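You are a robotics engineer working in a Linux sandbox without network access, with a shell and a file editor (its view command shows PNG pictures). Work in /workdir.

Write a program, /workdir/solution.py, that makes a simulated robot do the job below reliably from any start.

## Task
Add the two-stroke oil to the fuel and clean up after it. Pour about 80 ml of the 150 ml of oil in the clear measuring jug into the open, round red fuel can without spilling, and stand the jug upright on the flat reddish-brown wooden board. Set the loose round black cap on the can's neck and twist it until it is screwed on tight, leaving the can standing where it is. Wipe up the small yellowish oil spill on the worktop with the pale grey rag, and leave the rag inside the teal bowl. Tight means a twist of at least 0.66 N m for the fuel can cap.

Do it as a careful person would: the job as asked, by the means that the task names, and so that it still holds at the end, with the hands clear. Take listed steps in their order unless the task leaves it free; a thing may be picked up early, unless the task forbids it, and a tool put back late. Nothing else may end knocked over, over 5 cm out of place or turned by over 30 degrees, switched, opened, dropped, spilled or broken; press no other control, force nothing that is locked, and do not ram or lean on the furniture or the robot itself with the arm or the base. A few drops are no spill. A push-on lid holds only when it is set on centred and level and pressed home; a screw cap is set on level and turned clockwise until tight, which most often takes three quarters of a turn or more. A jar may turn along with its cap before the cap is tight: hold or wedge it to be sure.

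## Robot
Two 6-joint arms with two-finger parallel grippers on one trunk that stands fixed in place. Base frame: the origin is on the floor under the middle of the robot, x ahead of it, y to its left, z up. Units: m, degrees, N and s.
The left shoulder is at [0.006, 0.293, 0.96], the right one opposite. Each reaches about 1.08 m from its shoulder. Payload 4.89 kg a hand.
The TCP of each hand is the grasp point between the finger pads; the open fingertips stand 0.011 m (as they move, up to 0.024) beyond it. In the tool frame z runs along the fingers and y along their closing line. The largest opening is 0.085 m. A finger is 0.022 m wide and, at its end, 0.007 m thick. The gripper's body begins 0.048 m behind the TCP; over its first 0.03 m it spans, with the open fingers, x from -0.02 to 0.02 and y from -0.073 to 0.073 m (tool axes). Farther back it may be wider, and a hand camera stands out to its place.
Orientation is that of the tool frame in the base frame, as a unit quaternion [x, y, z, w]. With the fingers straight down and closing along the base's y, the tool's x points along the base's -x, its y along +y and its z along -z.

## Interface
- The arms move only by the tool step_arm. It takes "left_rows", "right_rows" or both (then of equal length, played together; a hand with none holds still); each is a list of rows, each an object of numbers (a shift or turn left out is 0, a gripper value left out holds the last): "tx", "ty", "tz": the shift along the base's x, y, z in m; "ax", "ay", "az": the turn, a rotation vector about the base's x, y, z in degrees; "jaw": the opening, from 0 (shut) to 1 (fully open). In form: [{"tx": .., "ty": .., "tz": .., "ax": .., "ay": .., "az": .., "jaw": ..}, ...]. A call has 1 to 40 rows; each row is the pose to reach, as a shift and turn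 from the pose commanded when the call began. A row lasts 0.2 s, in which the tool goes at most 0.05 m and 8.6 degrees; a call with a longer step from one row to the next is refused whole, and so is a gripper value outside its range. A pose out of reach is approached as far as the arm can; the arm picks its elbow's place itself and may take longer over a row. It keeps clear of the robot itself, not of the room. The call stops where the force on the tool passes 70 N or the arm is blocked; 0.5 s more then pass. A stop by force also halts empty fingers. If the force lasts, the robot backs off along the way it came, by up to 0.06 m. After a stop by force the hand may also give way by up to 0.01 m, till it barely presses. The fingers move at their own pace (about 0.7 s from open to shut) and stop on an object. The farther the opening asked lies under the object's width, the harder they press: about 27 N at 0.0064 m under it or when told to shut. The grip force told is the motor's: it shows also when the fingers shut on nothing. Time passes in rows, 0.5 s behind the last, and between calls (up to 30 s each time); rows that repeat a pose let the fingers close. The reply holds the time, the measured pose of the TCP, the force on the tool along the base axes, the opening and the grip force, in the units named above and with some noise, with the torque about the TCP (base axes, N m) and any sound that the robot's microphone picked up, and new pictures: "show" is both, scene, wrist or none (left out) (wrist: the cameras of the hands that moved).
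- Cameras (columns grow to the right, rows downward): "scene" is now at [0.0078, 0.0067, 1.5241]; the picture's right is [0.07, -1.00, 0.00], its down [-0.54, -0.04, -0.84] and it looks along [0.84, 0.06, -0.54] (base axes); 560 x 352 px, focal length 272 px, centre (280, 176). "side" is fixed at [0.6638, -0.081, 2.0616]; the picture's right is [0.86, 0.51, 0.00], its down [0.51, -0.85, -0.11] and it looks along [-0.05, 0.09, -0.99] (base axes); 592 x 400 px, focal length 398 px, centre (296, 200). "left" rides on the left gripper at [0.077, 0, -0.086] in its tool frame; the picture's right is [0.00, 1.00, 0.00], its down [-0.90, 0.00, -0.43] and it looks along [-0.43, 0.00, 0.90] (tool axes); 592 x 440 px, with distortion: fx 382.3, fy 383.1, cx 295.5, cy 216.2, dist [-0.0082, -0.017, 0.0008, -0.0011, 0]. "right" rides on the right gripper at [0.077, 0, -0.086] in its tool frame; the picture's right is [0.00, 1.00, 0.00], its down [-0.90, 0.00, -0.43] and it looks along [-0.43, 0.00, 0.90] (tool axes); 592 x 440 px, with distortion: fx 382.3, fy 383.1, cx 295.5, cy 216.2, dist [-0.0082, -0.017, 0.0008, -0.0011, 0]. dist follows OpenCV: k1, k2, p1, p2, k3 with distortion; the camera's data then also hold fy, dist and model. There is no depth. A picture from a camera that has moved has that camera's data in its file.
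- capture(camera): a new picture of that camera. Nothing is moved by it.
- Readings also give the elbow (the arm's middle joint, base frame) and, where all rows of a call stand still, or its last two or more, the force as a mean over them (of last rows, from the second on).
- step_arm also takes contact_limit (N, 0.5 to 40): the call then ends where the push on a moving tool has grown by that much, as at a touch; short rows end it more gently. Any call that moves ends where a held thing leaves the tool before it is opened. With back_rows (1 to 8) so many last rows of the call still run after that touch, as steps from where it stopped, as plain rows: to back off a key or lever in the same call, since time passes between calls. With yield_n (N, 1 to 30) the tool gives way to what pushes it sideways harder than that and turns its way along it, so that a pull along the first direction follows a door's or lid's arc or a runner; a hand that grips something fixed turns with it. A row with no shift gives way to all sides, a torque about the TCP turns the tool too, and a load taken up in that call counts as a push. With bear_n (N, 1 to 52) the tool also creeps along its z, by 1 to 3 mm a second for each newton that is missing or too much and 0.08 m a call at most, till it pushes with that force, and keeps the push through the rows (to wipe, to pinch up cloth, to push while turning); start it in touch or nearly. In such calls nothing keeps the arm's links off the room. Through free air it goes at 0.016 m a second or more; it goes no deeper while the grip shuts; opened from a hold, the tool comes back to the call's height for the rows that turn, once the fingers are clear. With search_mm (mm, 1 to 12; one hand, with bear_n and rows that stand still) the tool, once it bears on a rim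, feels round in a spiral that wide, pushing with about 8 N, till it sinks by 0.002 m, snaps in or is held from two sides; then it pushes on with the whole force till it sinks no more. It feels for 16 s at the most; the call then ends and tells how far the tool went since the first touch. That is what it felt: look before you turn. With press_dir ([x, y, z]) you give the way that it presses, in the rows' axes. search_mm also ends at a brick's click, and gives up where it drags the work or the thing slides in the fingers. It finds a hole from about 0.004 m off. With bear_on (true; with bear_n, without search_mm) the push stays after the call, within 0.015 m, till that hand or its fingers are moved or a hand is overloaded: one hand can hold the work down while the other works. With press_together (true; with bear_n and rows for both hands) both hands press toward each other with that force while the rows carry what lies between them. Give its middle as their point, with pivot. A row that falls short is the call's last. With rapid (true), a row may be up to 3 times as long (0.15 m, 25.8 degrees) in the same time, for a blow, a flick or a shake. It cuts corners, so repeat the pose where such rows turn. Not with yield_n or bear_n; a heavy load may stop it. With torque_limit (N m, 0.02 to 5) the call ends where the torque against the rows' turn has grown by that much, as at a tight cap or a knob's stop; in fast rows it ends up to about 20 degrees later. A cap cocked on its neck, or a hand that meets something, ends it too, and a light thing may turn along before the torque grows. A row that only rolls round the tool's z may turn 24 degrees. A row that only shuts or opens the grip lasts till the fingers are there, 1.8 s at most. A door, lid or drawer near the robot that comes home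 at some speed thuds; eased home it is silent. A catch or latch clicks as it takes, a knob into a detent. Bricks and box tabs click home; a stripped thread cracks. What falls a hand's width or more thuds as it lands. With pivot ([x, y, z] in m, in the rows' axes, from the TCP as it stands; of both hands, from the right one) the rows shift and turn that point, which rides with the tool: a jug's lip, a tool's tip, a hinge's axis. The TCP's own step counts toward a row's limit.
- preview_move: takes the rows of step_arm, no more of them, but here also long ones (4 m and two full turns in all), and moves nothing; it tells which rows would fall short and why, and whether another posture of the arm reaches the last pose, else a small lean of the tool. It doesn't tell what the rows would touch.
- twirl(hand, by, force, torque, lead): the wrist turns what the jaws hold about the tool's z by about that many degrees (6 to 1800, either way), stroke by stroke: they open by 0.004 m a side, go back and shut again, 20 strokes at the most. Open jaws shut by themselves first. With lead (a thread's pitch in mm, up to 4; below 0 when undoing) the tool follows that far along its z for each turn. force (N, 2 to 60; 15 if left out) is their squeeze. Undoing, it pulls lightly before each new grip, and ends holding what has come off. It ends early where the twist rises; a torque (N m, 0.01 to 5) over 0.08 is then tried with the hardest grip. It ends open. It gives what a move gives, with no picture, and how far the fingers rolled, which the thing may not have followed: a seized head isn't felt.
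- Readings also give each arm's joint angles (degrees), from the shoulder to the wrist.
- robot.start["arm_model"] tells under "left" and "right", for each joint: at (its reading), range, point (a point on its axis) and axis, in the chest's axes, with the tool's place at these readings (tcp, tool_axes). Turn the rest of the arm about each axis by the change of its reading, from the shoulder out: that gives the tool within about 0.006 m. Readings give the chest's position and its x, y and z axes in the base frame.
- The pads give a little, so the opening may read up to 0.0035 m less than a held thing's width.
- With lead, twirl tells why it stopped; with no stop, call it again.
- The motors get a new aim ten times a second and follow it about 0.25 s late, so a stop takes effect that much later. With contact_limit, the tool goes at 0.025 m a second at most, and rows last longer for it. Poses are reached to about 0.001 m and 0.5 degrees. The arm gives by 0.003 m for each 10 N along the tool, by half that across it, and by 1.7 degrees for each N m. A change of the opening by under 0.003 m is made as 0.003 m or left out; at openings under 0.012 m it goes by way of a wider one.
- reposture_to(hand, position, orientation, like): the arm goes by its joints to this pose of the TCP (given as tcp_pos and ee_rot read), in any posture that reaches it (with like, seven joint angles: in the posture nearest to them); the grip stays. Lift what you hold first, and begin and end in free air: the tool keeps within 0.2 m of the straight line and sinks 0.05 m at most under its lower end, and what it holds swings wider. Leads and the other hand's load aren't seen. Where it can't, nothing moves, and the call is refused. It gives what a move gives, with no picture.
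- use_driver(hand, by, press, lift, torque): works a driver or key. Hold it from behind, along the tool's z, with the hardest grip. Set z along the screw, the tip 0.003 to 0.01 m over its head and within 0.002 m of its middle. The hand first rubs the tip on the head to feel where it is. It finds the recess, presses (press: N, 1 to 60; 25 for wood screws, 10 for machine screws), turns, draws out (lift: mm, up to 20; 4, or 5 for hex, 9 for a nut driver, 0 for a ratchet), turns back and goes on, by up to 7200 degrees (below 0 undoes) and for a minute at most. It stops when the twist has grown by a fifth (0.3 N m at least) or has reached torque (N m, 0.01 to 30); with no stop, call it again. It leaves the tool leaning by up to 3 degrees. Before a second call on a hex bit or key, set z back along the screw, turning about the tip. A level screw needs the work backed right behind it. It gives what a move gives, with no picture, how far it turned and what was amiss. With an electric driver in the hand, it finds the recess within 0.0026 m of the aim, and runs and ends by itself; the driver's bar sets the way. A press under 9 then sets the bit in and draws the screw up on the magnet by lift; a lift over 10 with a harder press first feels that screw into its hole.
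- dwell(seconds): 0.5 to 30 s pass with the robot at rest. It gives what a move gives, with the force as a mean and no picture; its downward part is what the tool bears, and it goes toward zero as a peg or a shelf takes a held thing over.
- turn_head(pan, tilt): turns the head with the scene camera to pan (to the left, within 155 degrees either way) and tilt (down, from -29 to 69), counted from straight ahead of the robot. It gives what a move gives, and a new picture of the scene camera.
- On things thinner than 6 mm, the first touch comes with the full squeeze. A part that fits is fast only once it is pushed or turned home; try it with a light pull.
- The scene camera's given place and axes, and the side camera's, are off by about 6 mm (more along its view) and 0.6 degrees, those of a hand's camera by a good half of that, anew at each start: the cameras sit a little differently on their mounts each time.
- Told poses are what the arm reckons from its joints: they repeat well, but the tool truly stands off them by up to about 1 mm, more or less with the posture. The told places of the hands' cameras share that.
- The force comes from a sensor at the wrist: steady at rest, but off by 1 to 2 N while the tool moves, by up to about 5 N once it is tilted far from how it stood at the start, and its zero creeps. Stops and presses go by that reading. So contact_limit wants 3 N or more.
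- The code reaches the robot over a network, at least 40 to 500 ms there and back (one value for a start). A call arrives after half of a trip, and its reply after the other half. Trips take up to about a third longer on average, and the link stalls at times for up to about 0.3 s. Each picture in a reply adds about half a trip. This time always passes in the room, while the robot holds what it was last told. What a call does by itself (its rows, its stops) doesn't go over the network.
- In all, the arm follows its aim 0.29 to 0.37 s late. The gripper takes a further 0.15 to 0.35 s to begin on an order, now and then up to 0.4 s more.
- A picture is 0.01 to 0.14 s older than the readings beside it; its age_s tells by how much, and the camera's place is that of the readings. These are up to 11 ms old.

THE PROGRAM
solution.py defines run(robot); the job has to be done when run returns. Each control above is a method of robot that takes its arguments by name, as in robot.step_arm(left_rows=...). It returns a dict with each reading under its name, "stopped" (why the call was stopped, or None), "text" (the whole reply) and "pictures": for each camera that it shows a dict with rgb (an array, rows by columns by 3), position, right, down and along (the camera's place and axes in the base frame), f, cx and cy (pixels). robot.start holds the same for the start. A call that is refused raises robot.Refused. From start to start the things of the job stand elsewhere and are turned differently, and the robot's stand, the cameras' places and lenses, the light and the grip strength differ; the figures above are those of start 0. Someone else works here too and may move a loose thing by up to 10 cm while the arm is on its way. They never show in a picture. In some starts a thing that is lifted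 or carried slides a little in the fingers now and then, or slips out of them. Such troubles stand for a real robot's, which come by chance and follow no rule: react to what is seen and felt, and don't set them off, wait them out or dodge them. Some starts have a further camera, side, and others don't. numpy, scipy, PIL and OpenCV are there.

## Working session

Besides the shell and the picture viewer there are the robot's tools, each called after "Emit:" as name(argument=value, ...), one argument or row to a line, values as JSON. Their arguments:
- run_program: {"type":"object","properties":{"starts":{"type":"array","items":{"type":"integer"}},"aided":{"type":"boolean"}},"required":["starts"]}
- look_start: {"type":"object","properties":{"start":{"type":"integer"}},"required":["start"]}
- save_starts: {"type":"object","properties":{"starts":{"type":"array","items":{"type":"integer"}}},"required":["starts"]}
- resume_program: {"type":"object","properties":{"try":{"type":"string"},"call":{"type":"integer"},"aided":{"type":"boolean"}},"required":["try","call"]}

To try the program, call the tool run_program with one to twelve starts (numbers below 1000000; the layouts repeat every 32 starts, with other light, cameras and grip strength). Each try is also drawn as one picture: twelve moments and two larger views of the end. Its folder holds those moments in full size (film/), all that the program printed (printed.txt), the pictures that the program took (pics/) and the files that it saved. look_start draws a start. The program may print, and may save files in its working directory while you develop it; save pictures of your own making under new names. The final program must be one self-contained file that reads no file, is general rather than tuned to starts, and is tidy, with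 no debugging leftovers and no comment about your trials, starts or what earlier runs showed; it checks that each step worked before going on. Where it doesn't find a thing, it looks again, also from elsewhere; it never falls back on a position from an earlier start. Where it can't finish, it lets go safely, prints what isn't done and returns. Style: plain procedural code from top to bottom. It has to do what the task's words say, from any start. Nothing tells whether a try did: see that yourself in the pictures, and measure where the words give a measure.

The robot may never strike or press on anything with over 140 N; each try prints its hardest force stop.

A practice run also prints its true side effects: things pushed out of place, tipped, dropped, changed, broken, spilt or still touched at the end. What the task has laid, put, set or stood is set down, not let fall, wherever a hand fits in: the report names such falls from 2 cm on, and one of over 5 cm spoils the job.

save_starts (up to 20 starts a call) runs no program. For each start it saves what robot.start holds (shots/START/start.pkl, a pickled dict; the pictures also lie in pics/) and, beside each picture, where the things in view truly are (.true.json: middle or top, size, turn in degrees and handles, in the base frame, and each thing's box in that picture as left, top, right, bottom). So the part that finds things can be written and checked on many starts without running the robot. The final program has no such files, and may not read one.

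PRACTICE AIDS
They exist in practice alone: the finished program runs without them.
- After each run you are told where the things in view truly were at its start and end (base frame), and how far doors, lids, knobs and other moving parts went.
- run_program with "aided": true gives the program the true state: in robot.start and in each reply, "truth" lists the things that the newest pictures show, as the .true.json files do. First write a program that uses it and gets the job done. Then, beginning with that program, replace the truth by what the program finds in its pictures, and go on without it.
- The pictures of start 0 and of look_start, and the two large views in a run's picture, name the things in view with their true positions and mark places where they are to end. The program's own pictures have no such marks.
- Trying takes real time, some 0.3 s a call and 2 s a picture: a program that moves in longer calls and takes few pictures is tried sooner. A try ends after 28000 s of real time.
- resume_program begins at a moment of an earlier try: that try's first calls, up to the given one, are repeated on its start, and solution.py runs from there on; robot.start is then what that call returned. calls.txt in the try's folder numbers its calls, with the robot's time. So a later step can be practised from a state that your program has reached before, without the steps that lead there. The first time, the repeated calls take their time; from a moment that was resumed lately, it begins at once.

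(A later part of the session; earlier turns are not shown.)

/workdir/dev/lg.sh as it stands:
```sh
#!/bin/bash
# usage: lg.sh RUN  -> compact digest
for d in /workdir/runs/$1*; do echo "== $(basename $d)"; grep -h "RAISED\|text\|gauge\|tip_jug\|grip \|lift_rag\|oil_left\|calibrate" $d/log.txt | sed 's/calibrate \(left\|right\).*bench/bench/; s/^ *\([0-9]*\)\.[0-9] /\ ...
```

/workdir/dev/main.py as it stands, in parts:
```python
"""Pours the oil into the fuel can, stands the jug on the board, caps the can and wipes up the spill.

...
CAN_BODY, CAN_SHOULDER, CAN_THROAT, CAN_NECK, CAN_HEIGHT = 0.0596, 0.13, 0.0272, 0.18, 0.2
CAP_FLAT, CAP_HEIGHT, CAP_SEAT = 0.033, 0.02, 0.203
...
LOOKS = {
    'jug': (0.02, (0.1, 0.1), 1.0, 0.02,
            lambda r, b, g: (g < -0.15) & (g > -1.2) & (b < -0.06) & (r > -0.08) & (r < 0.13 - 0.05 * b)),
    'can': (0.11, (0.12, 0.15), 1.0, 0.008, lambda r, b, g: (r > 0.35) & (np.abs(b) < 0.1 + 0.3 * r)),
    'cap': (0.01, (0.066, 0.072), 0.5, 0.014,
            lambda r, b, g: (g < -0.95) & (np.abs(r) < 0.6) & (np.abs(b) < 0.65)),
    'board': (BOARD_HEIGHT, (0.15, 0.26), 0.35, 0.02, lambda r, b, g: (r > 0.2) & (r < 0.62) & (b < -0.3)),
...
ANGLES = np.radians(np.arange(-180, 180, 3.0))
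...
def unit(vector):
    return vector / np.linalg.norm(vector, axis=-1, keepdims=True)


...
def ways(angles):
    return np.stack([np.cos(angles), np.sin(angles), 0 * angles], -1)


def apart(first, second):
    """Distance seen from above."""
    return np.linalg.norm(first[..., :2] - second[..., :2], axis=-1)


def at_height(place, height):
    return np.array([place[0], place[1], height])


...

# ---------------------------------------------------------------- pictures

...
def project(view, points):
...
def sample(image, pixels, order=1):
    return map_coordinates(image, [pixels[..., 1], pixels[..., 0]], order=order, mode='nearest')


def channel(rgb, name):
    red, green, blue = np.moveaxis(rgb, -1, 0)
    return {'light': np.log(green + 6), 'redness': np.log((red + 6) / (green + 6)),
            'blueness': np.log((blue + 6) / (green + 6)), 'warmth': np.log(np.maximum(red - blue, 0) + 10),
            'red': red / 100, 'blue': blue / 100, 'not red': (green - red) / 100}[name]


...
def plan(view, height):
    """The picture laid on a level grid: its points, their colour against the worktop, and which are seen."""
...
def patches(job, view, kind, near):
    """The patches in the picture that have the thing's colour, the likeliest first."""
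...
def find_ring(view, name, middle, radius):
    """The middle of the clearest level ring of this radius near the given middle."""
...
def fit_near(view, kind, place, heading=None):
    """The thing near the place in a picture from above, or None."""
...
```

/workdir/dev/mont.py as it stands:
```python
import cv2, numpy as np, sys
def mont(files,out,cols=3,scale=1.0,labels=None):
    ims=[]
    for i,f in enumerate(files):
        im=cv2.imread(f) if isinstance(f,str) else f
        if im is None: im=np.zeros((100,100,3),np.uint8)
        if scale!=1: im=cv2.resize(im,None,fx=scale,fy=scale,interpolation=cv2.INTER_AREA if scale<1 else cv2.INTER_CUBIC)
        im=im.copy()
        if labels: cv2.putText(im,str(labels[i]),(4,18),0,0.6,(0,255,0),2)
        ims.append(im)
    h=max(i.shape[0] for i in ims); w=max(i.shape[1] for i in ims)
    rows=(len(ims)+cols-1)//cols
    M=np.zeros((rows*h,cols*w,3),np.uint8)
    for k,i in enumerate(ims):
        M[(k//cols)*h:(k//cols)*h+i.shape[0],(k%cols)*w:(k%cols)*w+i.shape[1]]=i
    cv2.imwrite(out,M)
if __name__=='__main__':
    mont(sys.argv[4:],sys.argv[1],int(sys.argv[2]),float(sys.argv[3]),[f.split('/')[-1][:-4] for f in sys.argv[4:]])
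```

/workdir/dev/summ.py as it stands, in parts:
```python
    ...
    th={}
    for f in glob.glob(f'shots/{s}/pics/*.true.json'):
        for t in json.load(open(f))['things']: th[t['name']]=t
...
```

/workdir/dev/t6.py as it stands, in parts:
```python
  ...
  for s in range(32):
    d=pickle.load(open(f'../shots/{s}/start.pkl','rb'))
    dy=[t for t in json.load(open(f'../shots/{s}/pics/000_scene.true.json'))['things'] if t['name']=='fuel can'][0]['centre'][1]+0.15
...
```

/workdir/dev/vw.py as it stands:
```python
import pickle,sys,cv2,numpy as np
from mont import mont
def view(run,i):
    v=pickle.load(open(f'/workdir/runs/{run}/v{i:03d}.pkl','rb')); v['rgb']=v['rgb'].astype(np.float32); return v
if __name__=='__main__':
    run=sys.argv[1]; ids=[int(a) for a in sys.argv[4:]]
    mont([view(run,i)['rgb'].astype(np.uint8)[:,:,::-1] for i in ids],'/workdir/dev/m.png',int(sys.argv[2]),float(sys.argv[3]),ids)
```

```bash
cd /workdir/dev; ./lg.sh 022 | cut -c1-520; sed -n '/hold_can/,/tighten_cap/p' ../runs/022_start20/log.txt | cut -c1-150 | grep -v twist; sed -n '/hold_can/,/tighten_cap/p' ../runs/022_start15/log.txt | cut -c1-150 | grep -v twist
```

```text
== 022_start15
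54 bench 0.9391;83 bench 0.9389;102 grip right 0.0100 F 30.6;106 gauge 149.4 ml, pitch 25.6;142 tip_jug 77.16;155 gauge 73.6 ml, pitch 24.9;210 grip left 0.0752 F 30.1;227 grip right 0.0656 F 31.2;256 grip right 0.0656 F 30.5;328 lift_rag 0.0080;349 lift_rag 0.0076;352 oil_left None v47;
0.07@80.4 0.05@40.2 0.05@0.3 -0.28@-37.4 0.25@-37.9 0.45@-39.2 0.51@-40.6 0.58@-42.3 0.63@-43.5 0.69@-44.8 0.76@-46.2 0.83@-47.6 0.87@-49.0 0.91@-50.4 
== 022_start16
40 bench 0.9392;75 bench 0.9393;98 grip right 0.0095 F 37.7;104 gauge 148.6 ml, pitch 25.1;144 tip_jug 77.22;160 gauge 66.9 ml, pitch 26.2;224 grip left 0.0775 F 36.9;246 grip right 0.0656 F 37.4;281 grip right 0.0656 F 38.0;362 lift_rag 0.0061;386 lift_rag 0.0065;389 oil_left None v39;
0.08@80.2 0.04@40.1 0.05@-0.1 -0.13@-37.4 0.35@-38.0 0.41@-39.3 0.46@-40.6 0.54@-42.1 0.61@-43.6 0.67@-44.8 0.73@-46.1 0.78@-47.4 0.85@-49.2 0.91@-50.4 
== 022_start17
31 bench 0.9396;59 bench 0.9403;78 grip right 0.0099 F 33.1;82 gauge 150.5 ml, pitch 25.1;119 tip_jug 77.06;132 gauge 73.0 ml, pitch 17.6;190 grip left 0.0747 F 31.0;208 grip right 0.0657 F 32.2;238 grip right 0.0657 F 32.8;310 lift_rag 0.0072;332 lift_rag 0.0072;335 oil_left None v40;
0.06@80.3 0.07@40.7 0.05@0.6 -0.17@-38.5 0.37@-38.7 0.43@-40.1 0.50@-41.2 0.55@-42.8 0.62@-44.2 0.68@-45.6 0.73@-47.0 0.80@-48.2 0.85@-49.8 0.89@-51.1 
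== 022_start18
37 bench 0.9397;71 bench 0.9398;93 grip right 0.0096 F 26.3;98 gauge 148.7 ml, pitch 25.0;137 tip_jug 77.21;151 gauge 71.9 ml, pitch 25.4;214 grip left 0.0755 F 24.9;233 grip right 0.0656 F 27.2;266 grip right 0.0656 F 27.0;346 lift_rag 0.0077;370 lift_rag 0.0077;373 oil_left None v40;
0.06@80.2 0.07@40.2 0.04@0.0 0.04@-37.7 0.36@-38.0 0.43@-39.5 0.50@-40.9 0.53@-42.1 0.58@-43.6 0.67@-45.0 0.71@-46.3 0.81@-47.8 0.86@-49.3 0.92@-50.6 
== 022_start19
44 bench 0.9397;80 bench 0.9384;103 grip right 0.0097 F 31.8;109 gauge 150.0 ml, pitch 25.4;150 tip_jug 77.10;161 gauge 72.3 ml, pitch 25.3;228 grip left 0.0752 F 30.5;249 grip right 0.0655 F 32.0;285 grip right 0.0655 F 32.0;372 lift_rag 0.0080;397 lift_rag 0.0080;400 oil_left None v39;
0.07@80.3 0.06@40.2 0.06@0.3 -0.18@-37.0 0.36@-37.4 0.43@-38.8 0.48@-40.1 0.56@-41.7 0.61@-42.9 0.65@-44.2 0.73@-45.6 0.80@-47.3 0.83@-48.4 0.89@-49.7 
== 022_start20
28 bench 0.9402;57 bench 0.9392;75 grip right 0.0097 F 29.2;80 gauge 151.7 ml, pitch 24.6;116 tip_jug 76.96;129 gauge 71.6 ml, pitch 14.2;184 grip left 0.0743 F 24.6;201 grip right 0.0657 F 29.1;230 grip right 0.0657 F 28.9;303 lift_rag 0.0069;325 lift_rag 0.0069;328 oil_left None v40;
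0.06@69.5 0.06@29.7 0.07@-10.4 -0.11@-49.3 0.39@-49.9 0.45@-51.3 0.52@-52.8 0.58@-54.3 0.63@-55.5 0.68@-56.8 0.75@-58.4 0.71@-59.7 0.83@-61.1 0.90@-62.5 
== 022_start21
41 bench 0.9400;78 bench 0.9396;100 grip right 0.0096 F 43.5;105 gauge 150.0 ml, pitch 24.9;145 tip_jug 77.10;160 gauge 69.9 ml, pitch 16.2;224 grip left 0.0777 F 42.3;244 grip right 0.0657 F 43.6;279 grip right 0.0657 F 43.6;358 lift_rag 0.0072;381 lift_rag 0.0072;385 oil_left None v41;
0.05@79.8 0.07@39.6 0.05@-0.3 -0.33@-39.3 0.38@-39.3 0.45@-40.6 0.50@-41.9 0.56@-43.5 0.63@-44.9 0.70@-46.2 0.72@-47.5 0.83@-49.0 0.90@-50.3 
== 022_start22
31 bench 0.9398;61 bench 0.9392;79 grip right 0.0101 F 27.6;84 gauge 151.0 ml, pitch 25.2;120 tip_jug 77.02;130 gauge 73.1 ml, pitch 25.2;186 grip left 0.0756 F 27.2;203 grip right 0.0655 F 27.5;232 grip right 0.0655 F 27.4;303 lift_rag 0.0065;325 lift_rag 0.0065;328 oil_left None v39;
0.06@80.6 0.04@40.7 0.05@0.6 -0.28@-37.9 0.24@-38.2 0.44@-39.2 0.50@-40.6 0.55@-42.1 0.60@-43.4 0.70@-45.0 0.74@-46.2 0.81@-47.5 0.77@-49.0 0.92@-50.3 
 184.5 hold_can ok
 187.9 sight right cap v30 [ 0.5405 -0.3327  0.9392] -> (array([ 0.5485, -0.3275,  0.9392]), np.float64(-0.92))
 190.8 fit cap v31 [ 0.5452 -0.3279  0.9383 -0.1735] met [1.] 
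 190.8 fit cap v31 [ 0.5452 -0.3279  0.9377  0.33  ] met [1.] 
 201.8 grip right 0.0657 F 29.1
 209.8   stop stopped in row 18 (right hand): the force on the tool changed by as much as [('right', array([ 0.5699, -0.1508,  1.1618]))]
 212.9 seat_cap v33
 218.2 fit cap v34 [ 0.5707 -0.1514  1.1417 -0.1822] met [0.96] 
 218.2 fit cap v34 [ 0.5707 -0.1514  1.1417  0.339 ] met [0.95] 
 218.2 put_cap_on ok
 219.9 fit cap v35 [ 0.5706 -0.1514  1.1417 -0.1836] met [0.96] 
 219.9 fit cap v35 [ 0.5706 -0.1514  1.1417  0.3383] met [0.93] 
 230.8 grip right 0.0657 F 28.9
 249.7   stop stopped in row 20 (right hand): the torque grew by the amount asked; the co [('right', array([ 0.5705, -0.1517,  1.1612]))]
 268.9 fit cap v36 [ 0.5709 -0.1526  1.1397 -0.0378] met [0.91] 
 268.9 fit cap v36 [ 0.5709 -0.1526  1.1399  0.4843] met [0.88] 
 276.9 tighten_cap ok
 210.7 hold_can ok
 214.3 sight right cap v38 [ 0.5564 -0.2972  0.9389] -> (array([ 0.551 , -0.28  ,  0.9389]), np.float64(-0.97))
 217.2 fit cap v39 [ 0.5491 -0.2798  0.935   0.0032] met [1.] 
 217.2 fit cap v39 [ 0.5491 -0.2798  0.9379  0.1728] met [0.82] 
 227.8 grip right 0.0656 F 31.2
 235.8   stop stopped in row 17 (right hand): the force on the tool changed by as much as [('right', array([ 0.5706, -0.1008,  1.1624]))]
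 238.8 seat_cap v41
 244.3 fit cap v42 [ 0.5701 -0.1004  1.1403  0.0009] met [0.96] 
 244.3 fit cap v42 [ 0.5701 -0.1003  1.1426  0.0363] met [0.61] 
 244.3 put_cap_on ok
 246.1 fit cap v43 [ 0.5701 -0.1005  1.1401  0.0026] met [0.94] 
 246.1 fit cap v43 [ 0.5699 -0.1006  1.1423  0.1546] met [0.52] 
 256.7 grip right 0.0656 F 30.5
 275.4   stop stopped in row 20 (right hand): the torque grew by the amount asked; the co [('right', array([ 0.5703, -0.1011,  1.1605]))]
 294.4 fit cap v44 [ 0.5703 -0.1012  1.1386  0.1836] met [0.95] 
 294.4 fit cap v44 [ 0.5703 -0.1012  1.1386  0.1873] met [0.95] 
 302.6 tighten_cap ok
```

View /workdir/runs/022_start20/film.png

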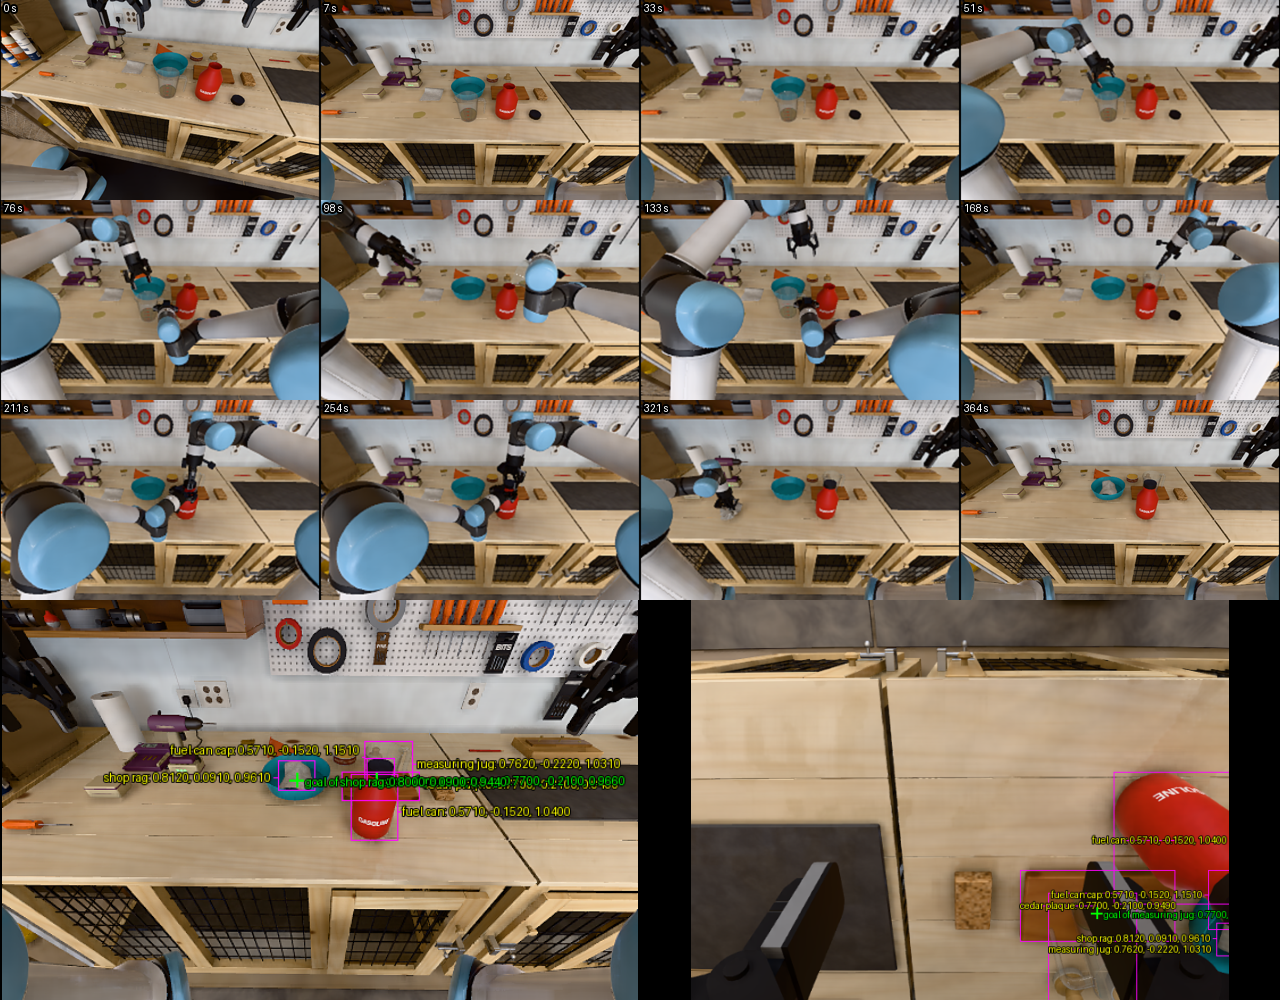

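```bash
cd /workdir/dev; cat > t11.py <<'E'
from main import *
from vw import view
import re,glob,sys
for d in sorted(glob.glob('/workdir/runs/02[12]_*')):
    run=d.split('/')[-1]
    L=open(d+'/log.txt').read().split('\n')
    l=[l for l in L if ' fit cap' in l][0]
    print(run,l[8:70])
run='022_start20'
for i in range(1,8):
    v=view(run,i); job=SimpleNamespace(bench=v['bench'])
    p=patches(job,v,'cap',np.array([.55,-.33,0]))
    print(i,v['camera'],[(q['middle'].round(4),q['fits']) for q in p[:1]])
E
python3 t11.py; python3 vw.py 022_start20 3 0.7 1 2 7 30 32 33
```

```text
021_start1 it cap v29 [ 0.5491 -0.3287  0.9359  0.0014] met [0.97] ([0.55
021_start11 it cap v29 [ 0.5494 -0.3306  0.9381  0.0059] met [0.99] ([0.55
021_start12 it cap v31 [ 0.5498 -0.2805  0.935   0.0008] met [0.99] ([0.55
021_start13 it cap v29 [ 0.5497 -0.3309  0.9376  0.0004] met [0.99] ([0.55
021_start14 it cap v30 [ 0.5493 -0.3306  0.9382  0.0016] met [0.99] ([0.55
021_start6 it cap v30 [ 0.5496 -0.2805  0.9365 -0.0062] met [1.] ([0.55, 
022_start15 it cap v39 [ 0.5491 -0.2798  0.935   0.0032] met [1.] 
022_start16 it cap v31 [ 0.5494 -0.3303  0.9363 -0.0011] met [1.] 
022_start17 it cap v32 [ 0.5492 -0.3304  0.9368  0.0016] met [0.99] 
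022_start18 it cap v32 [ 0.5493 -0.3302  0.9377 -0.0004] met [1.] 
022_start19 it cap v31 [ 0.5491 -0.3297  0.9373  0.0019] met [1.] 
022_start20 it cap v31 [ 0.5452 -0.3279  0.9383 -0.1735] met [1.] 
022_start21 it cap v33 [ 0.5498 -0.3304  0.9381 -0.0022] met [0.98] 
022_start22 it cap v31 [ 0.5494 -0.33    0.938   0.0003] met [1.] 
1 right [(array([ 0.5528, -0.3304,  0.94  ]), np.True_)]
2 right [(array([ 0.57 , -0.155,  0.94 ]), np.False_)]
3 right [(array([ 0.5534, -0.3282,  0.94  ]), np.True_)]
4 right [(array([ 0.5713, -0.1499,  0.94  ]), np.False_)]
5 right [(array([ 0.554, -0.331,  0.94 ]), np.True_)]
6 right [(array([ 0.5525, -0.3313,  0.94  ]), np.True_)]
7 right [(array([ 0.572, -0.151,  0.94 ]), np.False_)]
```

View /workdir/dev/m.png

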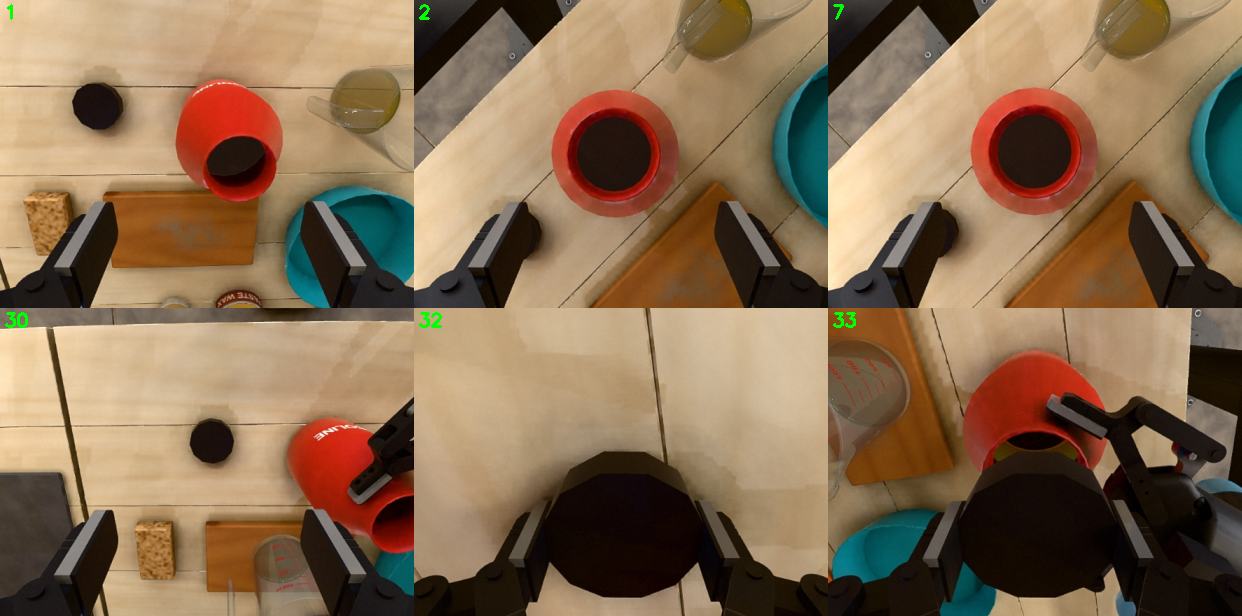

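```bash
cd /workdir/dev; sed -n 1,22p ../runs/022_start15/log.txt | cut -c1-140; sed -n '/tip_jug/,/stand_jug/p' ../runs/022_start20/log.txt | cut -c1-170; ls ../runs/022_start20 ../runs/022_start20/film | grep -v pkl; sed -n 62,66p ../runs/022_start20/calls.txt | cut -c1-200; cat > t12.py <<'E'
from main import *
from vw import view
import re,glob,sys
for d in sorted(glob.glob('/workdir/runs/022_*')):
    run=d.split('/')[-1]
    L=open(d+'/log.txt').read().split('\n')
    i=int(re.search(r'seat_cap v(\d+)',' '.join(L)).group(1))-1
    cap=np.array([float(x) for x in re.search(r'\[([^\]]*)\]',[l for l in L if ' fit cap' in l][0]).group(1).split()])
    v=view(run,i); cap[2]=v['bench']
    light=channel(v['rgb'],'light'); dark=light<np.percentile(light,75)-0.7
    out=[]
    for off in (0,0.003,0.006,0.01,-0.003,-0.006,-0.01):
        way=unit(at_height(v['axes'][:,1],0))
        rings=np.array([cap[:3]+off*way+h*Z+0.029*ways(ANGLES) for h in (0.002,CAP_HEIGHT)])
        out.append(round(sample(dark.astype(np.uint8),project(v,rings),0).mean(),2))
    print(run,out)
E
python3 t12.py
```

```text
  12.8 sight right can v2 [ 0.6191 -0.1301  0.94  ] -> (array([ 0.5976, -0.093 ,  0.94  ]), np.float64(0.26))
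  16.0 fit can v3 [ 0.6011 -0.0887  0.9397] met [0.08 0.22] 
  16.0 fit covered can v3 [ 0.5987 -0.0893  0.9402] met [0.05] 
  21.8 sight right can v5 [ 0.467  -0.1034  0.94  ] -> (array([ 0.5491, -0.0828,  0.94  ]), np.float64(0.1))
  24.9 fit can v6 [ 0.5548 -0.0842  0.9392] met [0.05 0.25] 
  24.9 fit covered can v6 [ 0.5495 -0.0896  0.9403] met [0.06] 
  36.2 sight right can v9 [ 0.6196 -0.1279  0.94  ] -> (array([ 0.569 , -0.0954,  0.94  ]), np.float64(-0.39))
  39.3 fit can v10 [ 0.5682 -0.101   0.9404] met [1.  0.9] 
  54.7 fit can v15 [ 0.5694 -0.0998  0.9391] met [0.94 0.73] 
  54.7 calibrate right [ 0.0011 -0.      0.0011 -0.0003  0.0027 -0.0005] bench 0.9391
  62.3 sight left jug v16 [0.5383 0.1124 0.9391] -> (array([0.548 , 0.129 , 0.9391]), np.float64(-0.75))
  65.4 fit jug v17 [ 0.5357  0.1238  0.9407  1.574  -0.0012  0.0004  0.0258] met [1. 1.] 
  67.5 fit jug v18 [ 0.5358  0.1237  0.9403  1.5695 -0.0016  0.0008  0.0259] met [0.98 1.  ] 
  83.3 fit jug v23 [0.5391 0.1199 0.9389 1.5668 0.     0.     0.0259] met [0.83 1.  ] 
  83.3 calibrate left [-0.0053 -0.0007  0.0016 -0.0007  0.0002  0.0016] bench 0.9389
  89.5 fit jug v24 [ 0.5391  0.1202  0.9389  1.5664 -0.0008 -0.0005  0.0257] met [0.99 1.  ] 
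  96.6 fit jug v25 [ 0.539   0.1203  0.9388  1.5731  0.0008 -0.0002  0.0258] met [0.98 1.  ] 
 100.2 fit jug v26 [ 0.539   0.1201  0.9388  1.5673 -0.001  -0.0009  0.0258] met [0.84 1.  ] 
 102.3 grip right 0.0100 F 30.6
 103.8 take_jug ok
 106.5 fit jug v27 [ 0.5389  0.1186  0.9683  1.5695 -0.0015  0.0006  0.0258] met [0.85 1.  ] 
 106.5 gauge 149.4 ml, pitch 25.6
 116.1 tip_jug 76.96
 125.9 fit jug v22 [0.5181 0.0708 0.9672 1.5189 0.0011 0.1831 0.0159] met [0.86 0.99] 
 129.3 fit jug v23 [ 0.5418  0.0692  0.9686  1.5633 -0.0015 -0.0036  0.016 ] met [0.85 1.  ] 
 129.3 gauge 71.6 ml, pitch 14.2
 129.3 pour_oil ok
 135.5 sight left board v25 [ 0.7647 -0.1012  0.9392] -> (array([ 0.762 , -0.208 ,  0.9392]), np.float64(-0.59))
 151.4   stop stopped in row 18 (right hand): the force on the tool changed by as much as [('right', array([ 0.7863, -0.3011,  1.0629]))]
 159.7 set_jug_down ok
 167.6 fit jug v26 [ 0.7572 -0.2076  0.9585  1.8551  0.0026 -0.001   0.0152] met [0.98 1.  ] 
 167.6 stand_jug ok
../runs/022_start20:
calls.txt
film
film.png
log.txt
pics
printed.txt
solution.py

../runs/022_start20/film:
00_0s.png
01_7s.png
02_33s.png
03_51s.png
04_76s.png
05_98s.png
06_133s.png
07_168s.png
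08_211s.png
09_254s.png
10_321s.png
11_364s.png
62 133.5 s capture
63 135.5 s step_arm
64 135.6 s capture
65 140.2 s step_arm
66 147.3 s step_arm
022_start15 [np.float64(1.0), np.float64(1.0), np.float64(0.87), np.float64(0.79), np.float64(1.0), np.float64(0.88), np.float64(0.83)]
022_start16 [np.float64(1.0), np.float64(1.0), np.float64(0.88), np.float64(0.8), np.float64(1.0), np.float64(0.88), np.float64(0.83)]
022_start17 [np.float64(1.0), np.float64(0.99), np.float64(0.84), np.float64(0.78), np.float64(1.0), np.float64(0.89), np.float64(0.83)]
022_start18 [np.float64(1.0), np.float64(1.0), np.float64(0.87), np.float64(0.8), np.float64(1.0), np.float64(0.88), np.float64(0.84)]
022_start19 [np.float64(1.0), np.float64(1.0), np.float64(0.9), np.float64(0.81), np.float64(1.0), np.float64(0.88), np.float64(0.82)]
022_start20 [np.float64(1.0), np.float64(1.0), np.float64(0.95), np.float64(0.83), np.float64(1.0), np.float64(0.88), np.float64(0.82)]
022_start21 [np.float64(1.0), np.float64(1.0), np.float64(0.88), np.float64(0.8), np.float64(1.0), np.float64(0.89), np.float64(0.83)]
022_start22 [np.float64(1.0), np.float64(1.0), np.float64(0.88), np.float64(0.8), np.float64(1.0), np.float64(0.88), np.float64(0.82)]
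```

```bash
cd /workdir/dev; cat > t13.py <<'E'
from main import *
from vw import view
from mont import mont
ims=[]
for i in (0,1,2,9):
    v=view('022_start15',i); job=SimpleNamespace(bench=v['bench'])
    pts,col,seen=plan(v,job.bench+0.11)
    m=LOOKS['can'][-1](*np.moveaxis(col,-1,0))&seen
    im=v['rgb'].astype(np.uint8)[:,:,::-1].copy(); ims.append(cv2.resize(im,(592,440)))
    px=project(v,pts[m]).astype(int); im=im.copy(); im[px[:,1].clip(0,im.shape[0]-1),px[:,0].clip(0,im.shape[1]-1)]=(0,255,0); ims.append(cv2.resize(im,(592,440)))
    near=apart(pts,np.array([.57,-.1,0]))<0.06
    c=col[near]; c=c[c[:,0]>0.25]
    print(i,np.percentile(c,[5,25,50,75,95],axis=0).round(2).T.tolist())
mont(ims,'m.png',4,0.55,list(range(8)))
E
python3 t13.py
```

```text
0 [[1.02, 1.18, 1.34, 1.4, 1.45], [-0.8, -0.65, -0.38, -0.06, 0.08], [-1.44, -1.32, -1.23, -1.06, -0.89]]
1 [[0.5, 0.93, 1.15, 1.25, 1.76], [-0.78, -0.59, -0.35, -0.19, 0.07], [-2.92, -1.48, -1.14, -0.96, -0.69]]
2 [[0.59, 1.08, 1.27, 1.33, 1.54], [-0.72, -0.52, -0.4, -0.3, 0.27], [-3.33, -1.24, -1.17, -1.1, -0.77]]
9 [[0.68, 1.14, 1.31, 1.35, 1.42], [-0.79, -0.56, -0.42, -0.31, 0.27], [-3.31, -1.28, -1.21, -1.14, -0.84]]
```

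View /workdir/dev/m.png

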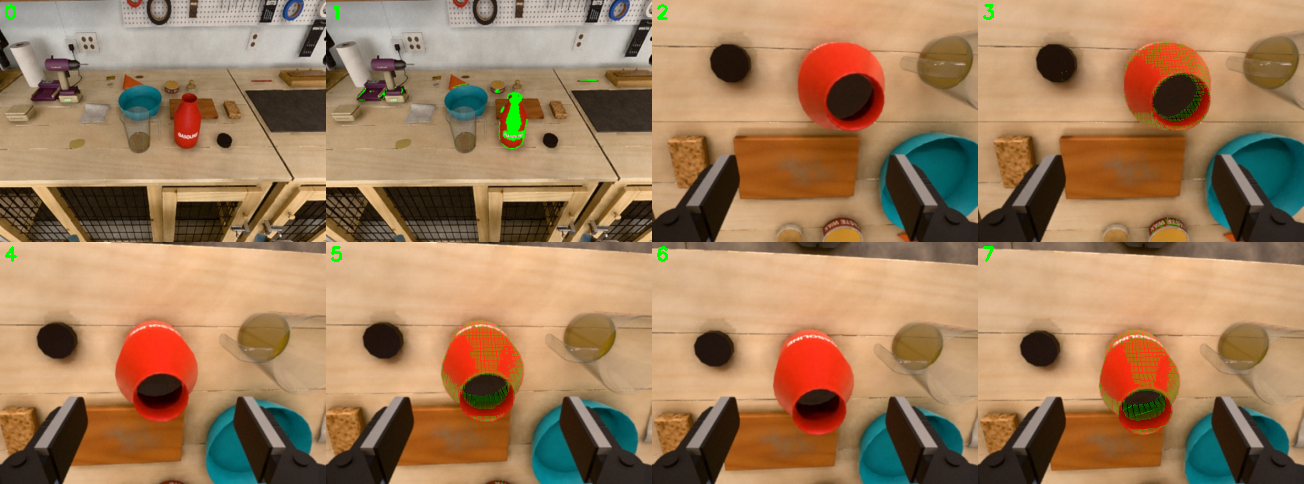

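Emit:
save_starts(
  starts=[1000,1001,1002,1003,1004,1005,1006,1007,1008,1009,1010,1011,1012,1013,1014,1015,1016,1017,1018,1019],
)

```text
shots/1000: start.pkl, pics/000_scene.true.json, pics/000_right.true.json, pics/000_left.true.json, pics/000_side.true.json
shots/1001: start.pkl, pics/000_scene.true.json, pics/000_right.true.json, pics/000_left.true.json, pics/000_side.true.json
shots/1002: start.pkl, pics/000_scene.true.json, pics/000_right.true.json, pics/000_left.true.json, pics/000_side.true.json
shots/1003: start.pkl, pics/000_scene.true.json, pics/000_right.true.json, pics/000_left.true.json, pics/000_side.true.json
shots/1004: start.pkl, pics/000_scene.true.json, pics/000_right.true.json, pics/000_left.true.json, pics/000_side.true.json
shots/1005: start.pkl, pics/000_scene.true.json, pics/000_right.true.json, pics/000_left.true.json, pics/000_side.true.json
shots/1006: start.pkl, pics/000_scene.true.json, pics/000_right.true.json, pics/000_left.true.json, pics/000_side.true.json
shots/1007: start.pkl, pics/000_scene.true.json, pics/000_right.true.json, pics/000_left.true.json, pics/000_side.true.json
shots/1008: start.pkl, pics/000_scene.true.json, pics/000_right.true.json, pics/000_left.true.json, pics/000_side.true.json
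shots/1009: start.pkl, pics/000_scene.true.json, pics/000_right.true.json, pics/000_left.true.json, pics/000_side.true.json
shots/1010: start.pkl, pics/000_scene.true.json, pics/000_right.true.json, pics/000_left.true.json, pics/000_side.true.json
shots/1011: start.pkl, pics/000_scene.true.json, pics/000_right.true.json, pics/000_left.true.json, pics/000_side.true.json
shots/1012: start.pkl, pics/000_scene.true.json, pics/000_right.true.json, pics/000_left.true.json, pics/000_side.true.json
shots/1013: start.pkl, pics/000_scene.true.json, pics/000_right.true.json, pics/000_left.true.json, pics/000_side.true.json
shots/1014: start.pkl, pics/000_scene.true.json, pics/000_right.true.json, pics/000_left.true.json, pics/000_side.true.json
shots/1015: start.pkl, pics/000_scene.true.json, pics/000_right.true.json, pics/000_left.true.json, pics/000_side.true.json
shots/1016: start.pkl, pics/000_scene.true.json, pics/000_right.true.json, pics/000_left.true.json, pics/000_side.true.json
shots/1017: start.pkl, pics/000_scene.true.json, pics/000_right.true.json, pics/000_left.true.json, pics/000_side.true.json
shots/1018: start.pkl, pics/000_scene.true.json, pics/000_right.true.json, pics/000_left.true.json, pics/000_side.true.json
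shots/1019: start.pkl, pics/000_scene.true.json, pics/000_right.true.json, pics/000_left.true.json, pics/000_side.true.json
```

```bash
cd /workdir/dev; ls ../shots | tr '\n' ' '; ls ../shots/1000 ../shots/1000/pics; cat data.py | head -30; ls *.py
```

```text
0 1 10 1000 1001 1002 1003 1004 1005 1006 1007 1008 1009 1010 1011 1012 1013 1014 1015 1016 1017 1018 1019 11 12 13 14 15 16 17 18 19 2 20 21 22 23 24 25 26 27 28 29 3 30 31 4 5 6 7 8 9 ../shots/1000:
pics
start.pkl

../shots/1000/pics:
000_left.json
000_left.png
000_left.true.json
000_right.json
000_right.png
000_right.true.json
000_scene.json
000_scene.png
000_scene.true.json
000_side.json
000_side.png
000_side.true.json
from main import *
from vw import view
import pickle
np.set_printoptions(precision=4,suppress=True,linewidth=190)
M=pickle.load(open('/workdir/dev/mounts.pkl','rb'))
def asview(p,mount=np.zeros(6),cam='left'):
    v={'camera':cam,'rgb':p['rgb'].astype(np.float32),'eye':np.array(p['position']),'axes':np.column_stack([p['right'],p['down'],p['along']]),'focal':np.array([p['f'],p.get('fy',p['f'])]),'centre':np.array([p['cx'],p['cy']]),'lens':p.get('dist',np.zeros(5))}
    return remounted(v,mount)
DD={s:pickle.load(open(f'/workdir/runs/012_start{s}/D.pkl','rb')) for s in range(2,12)}
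def jugviews():
    out=[]
    for s,D in DD.items():
        for n in ('jug4','jug0'):
            out.append((f'{s}{n}',asview(D[n],M[s]['left']),np.array([0.54,0.0698+D['dy'][1],0.94])))
    for i in (17,18,22,26,30): out.append((f'v{i}',view('013_start5',i),np.array([0.5403,0.0717,0.9404])))
    return out
aided1.py
base.py
col.py
collect.py
data.py
dump_tail.py
exp_tail.py
kin.py
ld.py
log_tail.py
main.py
main_v21.py
mont.py
summ.py
t1.py
t10.py
t11.py
t12.py
t13.py
t2.py
t3.py
t4.py
t5.py
t6.py
t7.py
t8.py
t9.py
vis.py
vol.py
vw.py
z.py
```

```bash
cd /workdir/dev; cat > t14.py <<'E'
# colour rules on the start pictures (head + hands + side) of all saved starts
import main
from main import *
import pickle,glob,json,sys
def asview(p,cam):
    return {'camera':cam,'rgb':p['rgb'].astype(np.float32),'eye':np.array(p['position']),'axes':np.column_stack([p['right'],p['down'],p['along']]),'focal':np.array([p['f'],p.get('fy',p['f'])]),'centre':np.array([p['cx'],p['cy']]),'lens':p.get('dist',np.zeros(5))}
NOM=dict(jug=(.54,.07),can=(.57,-.15),cap=(.55,-.33),board=(.77,-.21),bowl=(.8,.09),rag=(.747,.353),spill=(.549,.372))
job=SimpleNamespace(bench=0.94)
def load():
    for d in sorted(glob.glob('/workdir/shots/*'),key=lambda d:int(d.split('/')[-1])):
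        S=pickle.load(open(d+'/start.pkl','rb')); dy=None
        for f in glob.glob(d+'/pics/*.true.json'):
            T=json.load(open(f)); T=T if isinstance(T,list) else T.get('things',T.get('truth',[]))
            for t in T:
                if t['name']=='fuel can' and 'centre' in t: dy=t['centre'][1]+.15
        yield d.split('/')[-1],S,dy
if __name__=='__main__':
    rules={'old':LOOKS['can'][-1],'new':lambda r,b,g:(r>0.35)&(np.abs(b)<np.where(r>0.8,0.8*r,0.1+0.3*r))}
    import re
    from vw import view
    for name,rule in rules.items():
        LOOKS['can']=LOOKS['can'][:4]+(rule,)
        e=[]
        for s,S,dy in load():
            if dy is None: continue
            p=patches(job,asview(S['pictures']['scene'],'scene'),'can',np.array([.62,0,.94]))
            t=np.array([.57,-.15+dy,0]); e.append(min([apart(q['middle'],t) for q in p[:1]]+[9]))
        print(name,'scene',np.percentile(e,[50,90,100]).round(3),len(e))
        e=[]
        for d in sorted(glob.glob('/workdir/runs/02*')):
            L=open(d+'/log.txt').read()
            t=np.array([float(x) for x in re.search(r'fit can v\d+ \[([^\]]*)\] met \[(?:1|0\.[789])',L).group(1).split()])
            for i in re.findall(r'sight right can v(\d+)',L):
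                p=patches(job,view(d.split('/')[-1],int(i)),'can',t)
                e.append((round(float(apart(p[0]['middle'],t)),3),bool(p[0]['fits'])))
        print(name,e)
E
python3 t14.py
```

```text
old scene [0.046 0.055 0.066] 52Traceback (most recent call last):
  File "/workdir/dev/t14.py", line 31, in <module>
    L=open(d+'/log.txt').read()
      ~~~~^^^^^^^^^^^^^^
FileNotFoundError: [Errno 2] No such file or directory: '/workdir/runs/020_start9/log.txt'
```

```bash
cd /workdir/dev; sed -i "s#runs/02\*'#runs/02[1-9]*'#" t14.py; python3 t14.py
```

```text
old scene [0.046 0.055 0.066] 52
old [(0.002, True), (0.005, True), (0.009, True), (0.011, True), (0.007, True), (0.008, True), (0.03, True), (0.026, True), (0.006, True), (0.004, True), (0.013, True), (0.013, True), (0.013, True), (0.006, True), (0.014, True), (0.006, True)]
new scene [0.017 0.025 0.033] 52
new [(0.008, True), (0.006, True), (0.01, True), (0.01, True), (0.016, True), (0.009, True), (0.011, True), (0.01, True), (0.014, True), (0.009, True), (0.009, True), (0.007, True), (0.006, True), (0.01, True), (0.007, True), (0.007, True)]
```

```bash
cd /workdir/dev; python3 - <<'E'
s=open('main.py').read()
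def rep(a,b):
    global s
    assert s.count(a)==1,(s.count(a),a)
    s=s.replace(a,b)
rep("""    'can': (0.11, (0.12, 0.15), 1.0, 0.008, lambda r, b, g: (r > 0.35) & (np.abs(b) < 0.1 + 0.3 * r)),
""","""    'can': (0.11, (0.12, 0.15), 1.0, 0.008,
            lambda r, b, g: (r > 0.35) & (np.abs(b) < np.where(r > 0.8, 0.8 * r, 0.1 + 0.3 * r))),
""")
open('main.py','w').write(s)
E
cat > t15.py <<'E'
from t14 import *
from vw import view
import re,time
np.set_printoptions(precision=3,suppress=True,linewidth=190)
for d in sorted(glob.glob('/workdir/runs/022*'))[:4]:
    L=open(d+'/log.txt').read()
    m=re.search(r'fit can v(\d+) \[([^\]]*)\] met \[(?:1|0\.[789])',L)
    t=np.array([float(x) for x in m.group(2).split()]); v=view(d.split('/')[-1],int(m.group(1)))
    out=[]
    for off in (0.012,0.02,0.03,0.04):
        a=b=0
        for w in ways(np.arange(6)*1.05):
            p=t+off*w
            r=fit_near(v,'can',p); a+= r is not None and apart(r,t)<0.002
            q=at_height(find_ring(v,'not red',p+CAN_SHOULDER*Z,CAN_BODY),p[2])
            r=fit_near(v,'can',q); b+= r is not None and apart(r,t)<0.002
        out.append((off,int(a),int(b)))
    print(out)
R={}
for s,S,dy in load():
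    if dy is None: continue
    for cam in ('scene','side','left','right'):
        if cam not in S['pictures']: continue
        v=asview(S['pictures'][cam],'scene' if cam=='side' else cam)
        for k,(x,y) in NOM.items():
            t=np.array([x,y+dy,.94]); px=project(v,t+LOOKS[k][0]*Z); H,W=v['rgb'].shape[:2]
            mar=25 if cam in('scene','side') else 70
            if not(mar<px[0]<W-mar and mar<px[1]<(H-mar if cam in('scene','side') else 215)): continue
            p=patches(job,v,k,t if cam!='scene' else np.array([.62,0,.94]))
            e=min([apart(q['middle'],t) for q in p[:2 if cam=='scene' else 1]]+[9])
            R.setdefault((cam,k),[]).append((e,s))
for k,l in sorted(R.items()):
    e=np.array([x[0] for x in l]); print(k,len(l),np.median(e).round(3),[(s,round(float(x),2)) for x,s in l if x>0.06][:12])
E
python3 t15.py
```

```text
[(0.012, 6, 6), (0.02, 1, 6), (0.03, 0, 6), (0.04, 0, 6)]
[(0.012, 5, 6), (0.02, 0, 6), (0.03, 0, 6), (0.04, 0, 3)]
[(0.012, 6, 6), (0.02, 0, 6), (0.03, 0, 6), (0.04, 0, 5)]
[(0.012, 6, 6), (0.02, 0, 6), (0.03, 0, 6), (0.04, 0, 4)]
('left', 'spill') 1 0.003 []
('scene', 'board') 52 0.081 [('0', 0.08), ('1', 0.08), ('2', 0.08), ('3', 0.06), ('4', 0.09), ('5', 0.08), ('6', 0.08), ('7', 0.08), ('8', 0.08), ('9', 0.09), ('10', 0.08), ('11', 0.09)]
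('scene', 'bowl') 52 0.017 []
('scene', 'can') 52 0.017 []
('scene', 'cap') 52 0.01 []
('scene', 'jug') 52 0.008 []
('scene', 'rag') 52 0.011 []
('scene', 'spill') 52 0.008 []
('side', 'board') 52 0.006 []
('side', 'bowl') 52 0.007 []
('side', 'can') 52 0.005 []
('side', 'cap') 52 0.007 []
('side', 'jug') 52 0.009 [('13', 0.59), ('1016', 0.66)]
('side', 'rag') 52 0.007 []
('side', 'spill') 52 0.006 []
```

```bash
cd /workdir/dev; cat > t16.py <<'E'
from t14 import *
from vw import view
import re
np.set_printoptions(precision=2,suppress=True,linewidth=190)
def stats(v,t,k,rad):
    pts,col,seen=plan(v,0.94+LOOKS[k][0]); c=col[(apart(pts,t)<rad)&seen]
    return np.percentile(c,[10,50,90],axis=0).T, LOOKS[k][-1](*c.T).mean()
for s,S,dy in load():
    if s in('13','1016','2'):
        a,b=stats(asview(S['pictures']['side'],'scene'),np.array([.54,.07+dy,0]),'jug',0.04); print(s,*a,round(b,2))
for k,rad in (('jug',.04),('spill',.018),('rag',.04),('cap',.025),('board',.06)):
  print(k)
  for d in sorted(glob.glob('/workdir/runs/02[1-9]*')):
    L=open(d+'/log.txt').read()
    m=re.search(r'sight \w+ %s v(\d+) .*array\(\[([^\]]*)\]'%k,L)
    t=np.array([float(x) for x in m.group(2).split(',')])
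    a,b=stats(view(d.split('/')[-1],int(m.group(1))),t,k,rad)
    if k in('jug','spill') or b<0.97: print('  ',d[-7:],*a,round(b,2))
E
python3 t16.py
```

```text
2 [0.1  0.12 0.13] [-1.85 -1.7  -1.47] [-0.55 -0.52 -0.45] 1.0
13 [0.07 0.12 0.13] [-1.9  -1.72 -0.19] [-0.59 -0.54 -0.45] 1.0
1016 [0.08 0.11 0.12] [-1.91 -1.78 -0.38] [-0.58 -0.53 -0.47] 1.0
jug
   _start1 [0.12 0.13 0.14] [-1.89 -1.82 -1.67] [-0.63 -0.6  -0.57] 1.0
   start11 [0.11 0.13 0.14] [-1.87 -1.75 -1.61] [-0.61 -0.57 -0.52] 1.0
   start12 [0.1  0.13 0.14] [-1.94 -1.83 -1.61] [-0.62 -0.59 -0.56] 1.0
   start13 [0.08 0.13 0.14] [-1.97 -1.92 -1.48] [-0.64 -0.59 -0.57] 1.0
   start14 [0.1  0.12 0.13] [-1.93 -1.86 -1.71] [-0.56 -0.53 -0.5 ] 1.0
   _start6 [0.04 0.13 0.14] [-1.96 -1.85 -1.1 ] [-0.63 -0.57 -0.53] 0.99
   start15 [0.1  0.13 0.14] [-1.97 -1.87 -1.65] [-0.56 -0.53 -0.51] 1.0
   start16 [0.11 0.13 0.14] [-1.88 -1.81 -1.59] [-0.61 -0.58 -0.54] 1.0
   start17 [0.1  0.13 0.14] [-1.99 -1.85 -1.59] [-0.63 -0.59 -0.56] 1.0
   start18 [0.02 0.11 0.14] [-1.99 -1.83 -0.13] [-0.63 -0.56 -0.36] 0.97
   start19 [0.11 0.13 0.14] [-1.86 -1.77 -1.64] [-0.59 -0.56 -0.53] 1.0
   start20 [0.1  0.13 0.14] [-1.99 -1.85 -1.62] [-0.61 -0.57 -0.55] 1.0
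   start21 [0.09 0.12 0.13] [-1.97 -1.91 -1.69] [-0.63 -0.58 -0.54] 1.0
   start22 [0.11 0.12 0.14] [-1.72 -1.61 -1.48] [-0.54 -0.51 -0.49] 1.0
spill
   _start1 [0.01 0.01 0.01] [-0.33 -0.33 -0.31] [-0.19 -0.17 -0.16] 1.0
   start11 [0.   0.01 0.01] [-0.32 -0.31 -0.3 ] [-0.18 -0.16 -0.14] 1.0
   start12 [0.01 0.01 0.02] [-0.37 -0.35 -0.34] [-0.19 -0.18 -0.18] 1.0
   start13 [0.01 0.01 0.02] [-0.41 -0.39 -0.37] [-0.18 -0.17 -0.16] 1.0
   start14 [0.01 0.01 0.01] [-0.36 -0.34 -0.32] [-0.17 -0.16 -0.15] 1.0
   _start6 [0.01 0.01 0.02] [-0.36 -0.35 -0.34] [-0.17 -0.16 -0.15] 1.0
   start15 [0.01 0.01 0.02] [-0.36 -0.35 -0.33] [-0.16 -0.15 -0.14] 1.0
   start16 [0.   0.01 0.01] [-0.33 -0.32 -0.3 ] [-0.16 -0.15 -0.13] 1.0
   start17 [0.01 0.02 0.02] [-0.39 -0.37 -0.35] [-0.2  -0.19 -0.17] 1.0
   start18 [-0.    0.01  0.02] [-0.45 -0.43 -0.4 ] [-0.2  -0.18 -0.16] 1.0
   start19 [-0.    0.    0.01] [-0.31 -0.3  -0.3 ] [-0.14 -0.13 -0.12] 1.0
   start20 [0.01 0.01 0.02] [-0.38 -0.36 -0.34] [-0.18 -0.17 -0.16] 1.0
   start21 [0.01 0.01 0.01] [-0.42 -0.41 -0.39] [-0.19 -0.17 -0.17] 1.0
   start22 [-0.    0.    0.01] [-0.3  -0.29 -0.28] [-0.16 -0.14 -0.13] 1.0
rag
cap
board
   _start1 [0.21 0.33 0.41] [-0.85 -0.52 -0.25] [-0.77 -0.69 -0.59] 0.85
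   start11 [0.22 0.34 0.42] [-0.88 -0.55 -0.28] [-0.79 -0.7  -0.6 ] 0.88
   start12 [0.23 0.34 0.43] [-0.95 -0.62 -0.32] [-0.75 -0.67 -0.56] 0.91
   start13 [0.24 0.35 0.43] [-1.06 -0.68 -0.39] [-0.79 -0.72 -0.62] 0.96
   start14 [0.22 0.34 0.42] [-0.94 -0.6  -0.29] [-0.74 -0.66 -0.58] 0.89
   _start6 [0.22 0.33 0.42] [-0.95 -0.61 -0.32] [-0.73 -0.65 -0.55] 0.91
   start15 [0.22 0.33 0.4 ] [-0.9  -0.59 -0.31] [-0.71 -0.64 -0.56] 0.91
   start16 [0.21 0.32 0.41] [-0.83 -0.53 -0.27] [-0.76 -0.68 -0.58] 0.86
   start17 [0.22 0.34 0.42] [-0.94 -0.6  -0.31] [-0.76 -0.68 -0.59] 0.91
   start18 [0.24 0.35 0.43] [-1.15 -0.75 -0.45] [-0.79 -0.72 -0.62] 0.97
   start19 [0.22 0.34 0.42] [-0.85 -0.55 -0.27] [-0.78 -0.7  -0.58] 0.87
   start20 [0.22 0.34 0.43] [-0.96 -0.61 -0.32] [-0.8  -0.72 -0.62] 0.91
   start22 [0.2  0.33 0.41] [-0.72 -0.45 -0.2 ] [-0.76 -0.68 -0.56] 0.74
```

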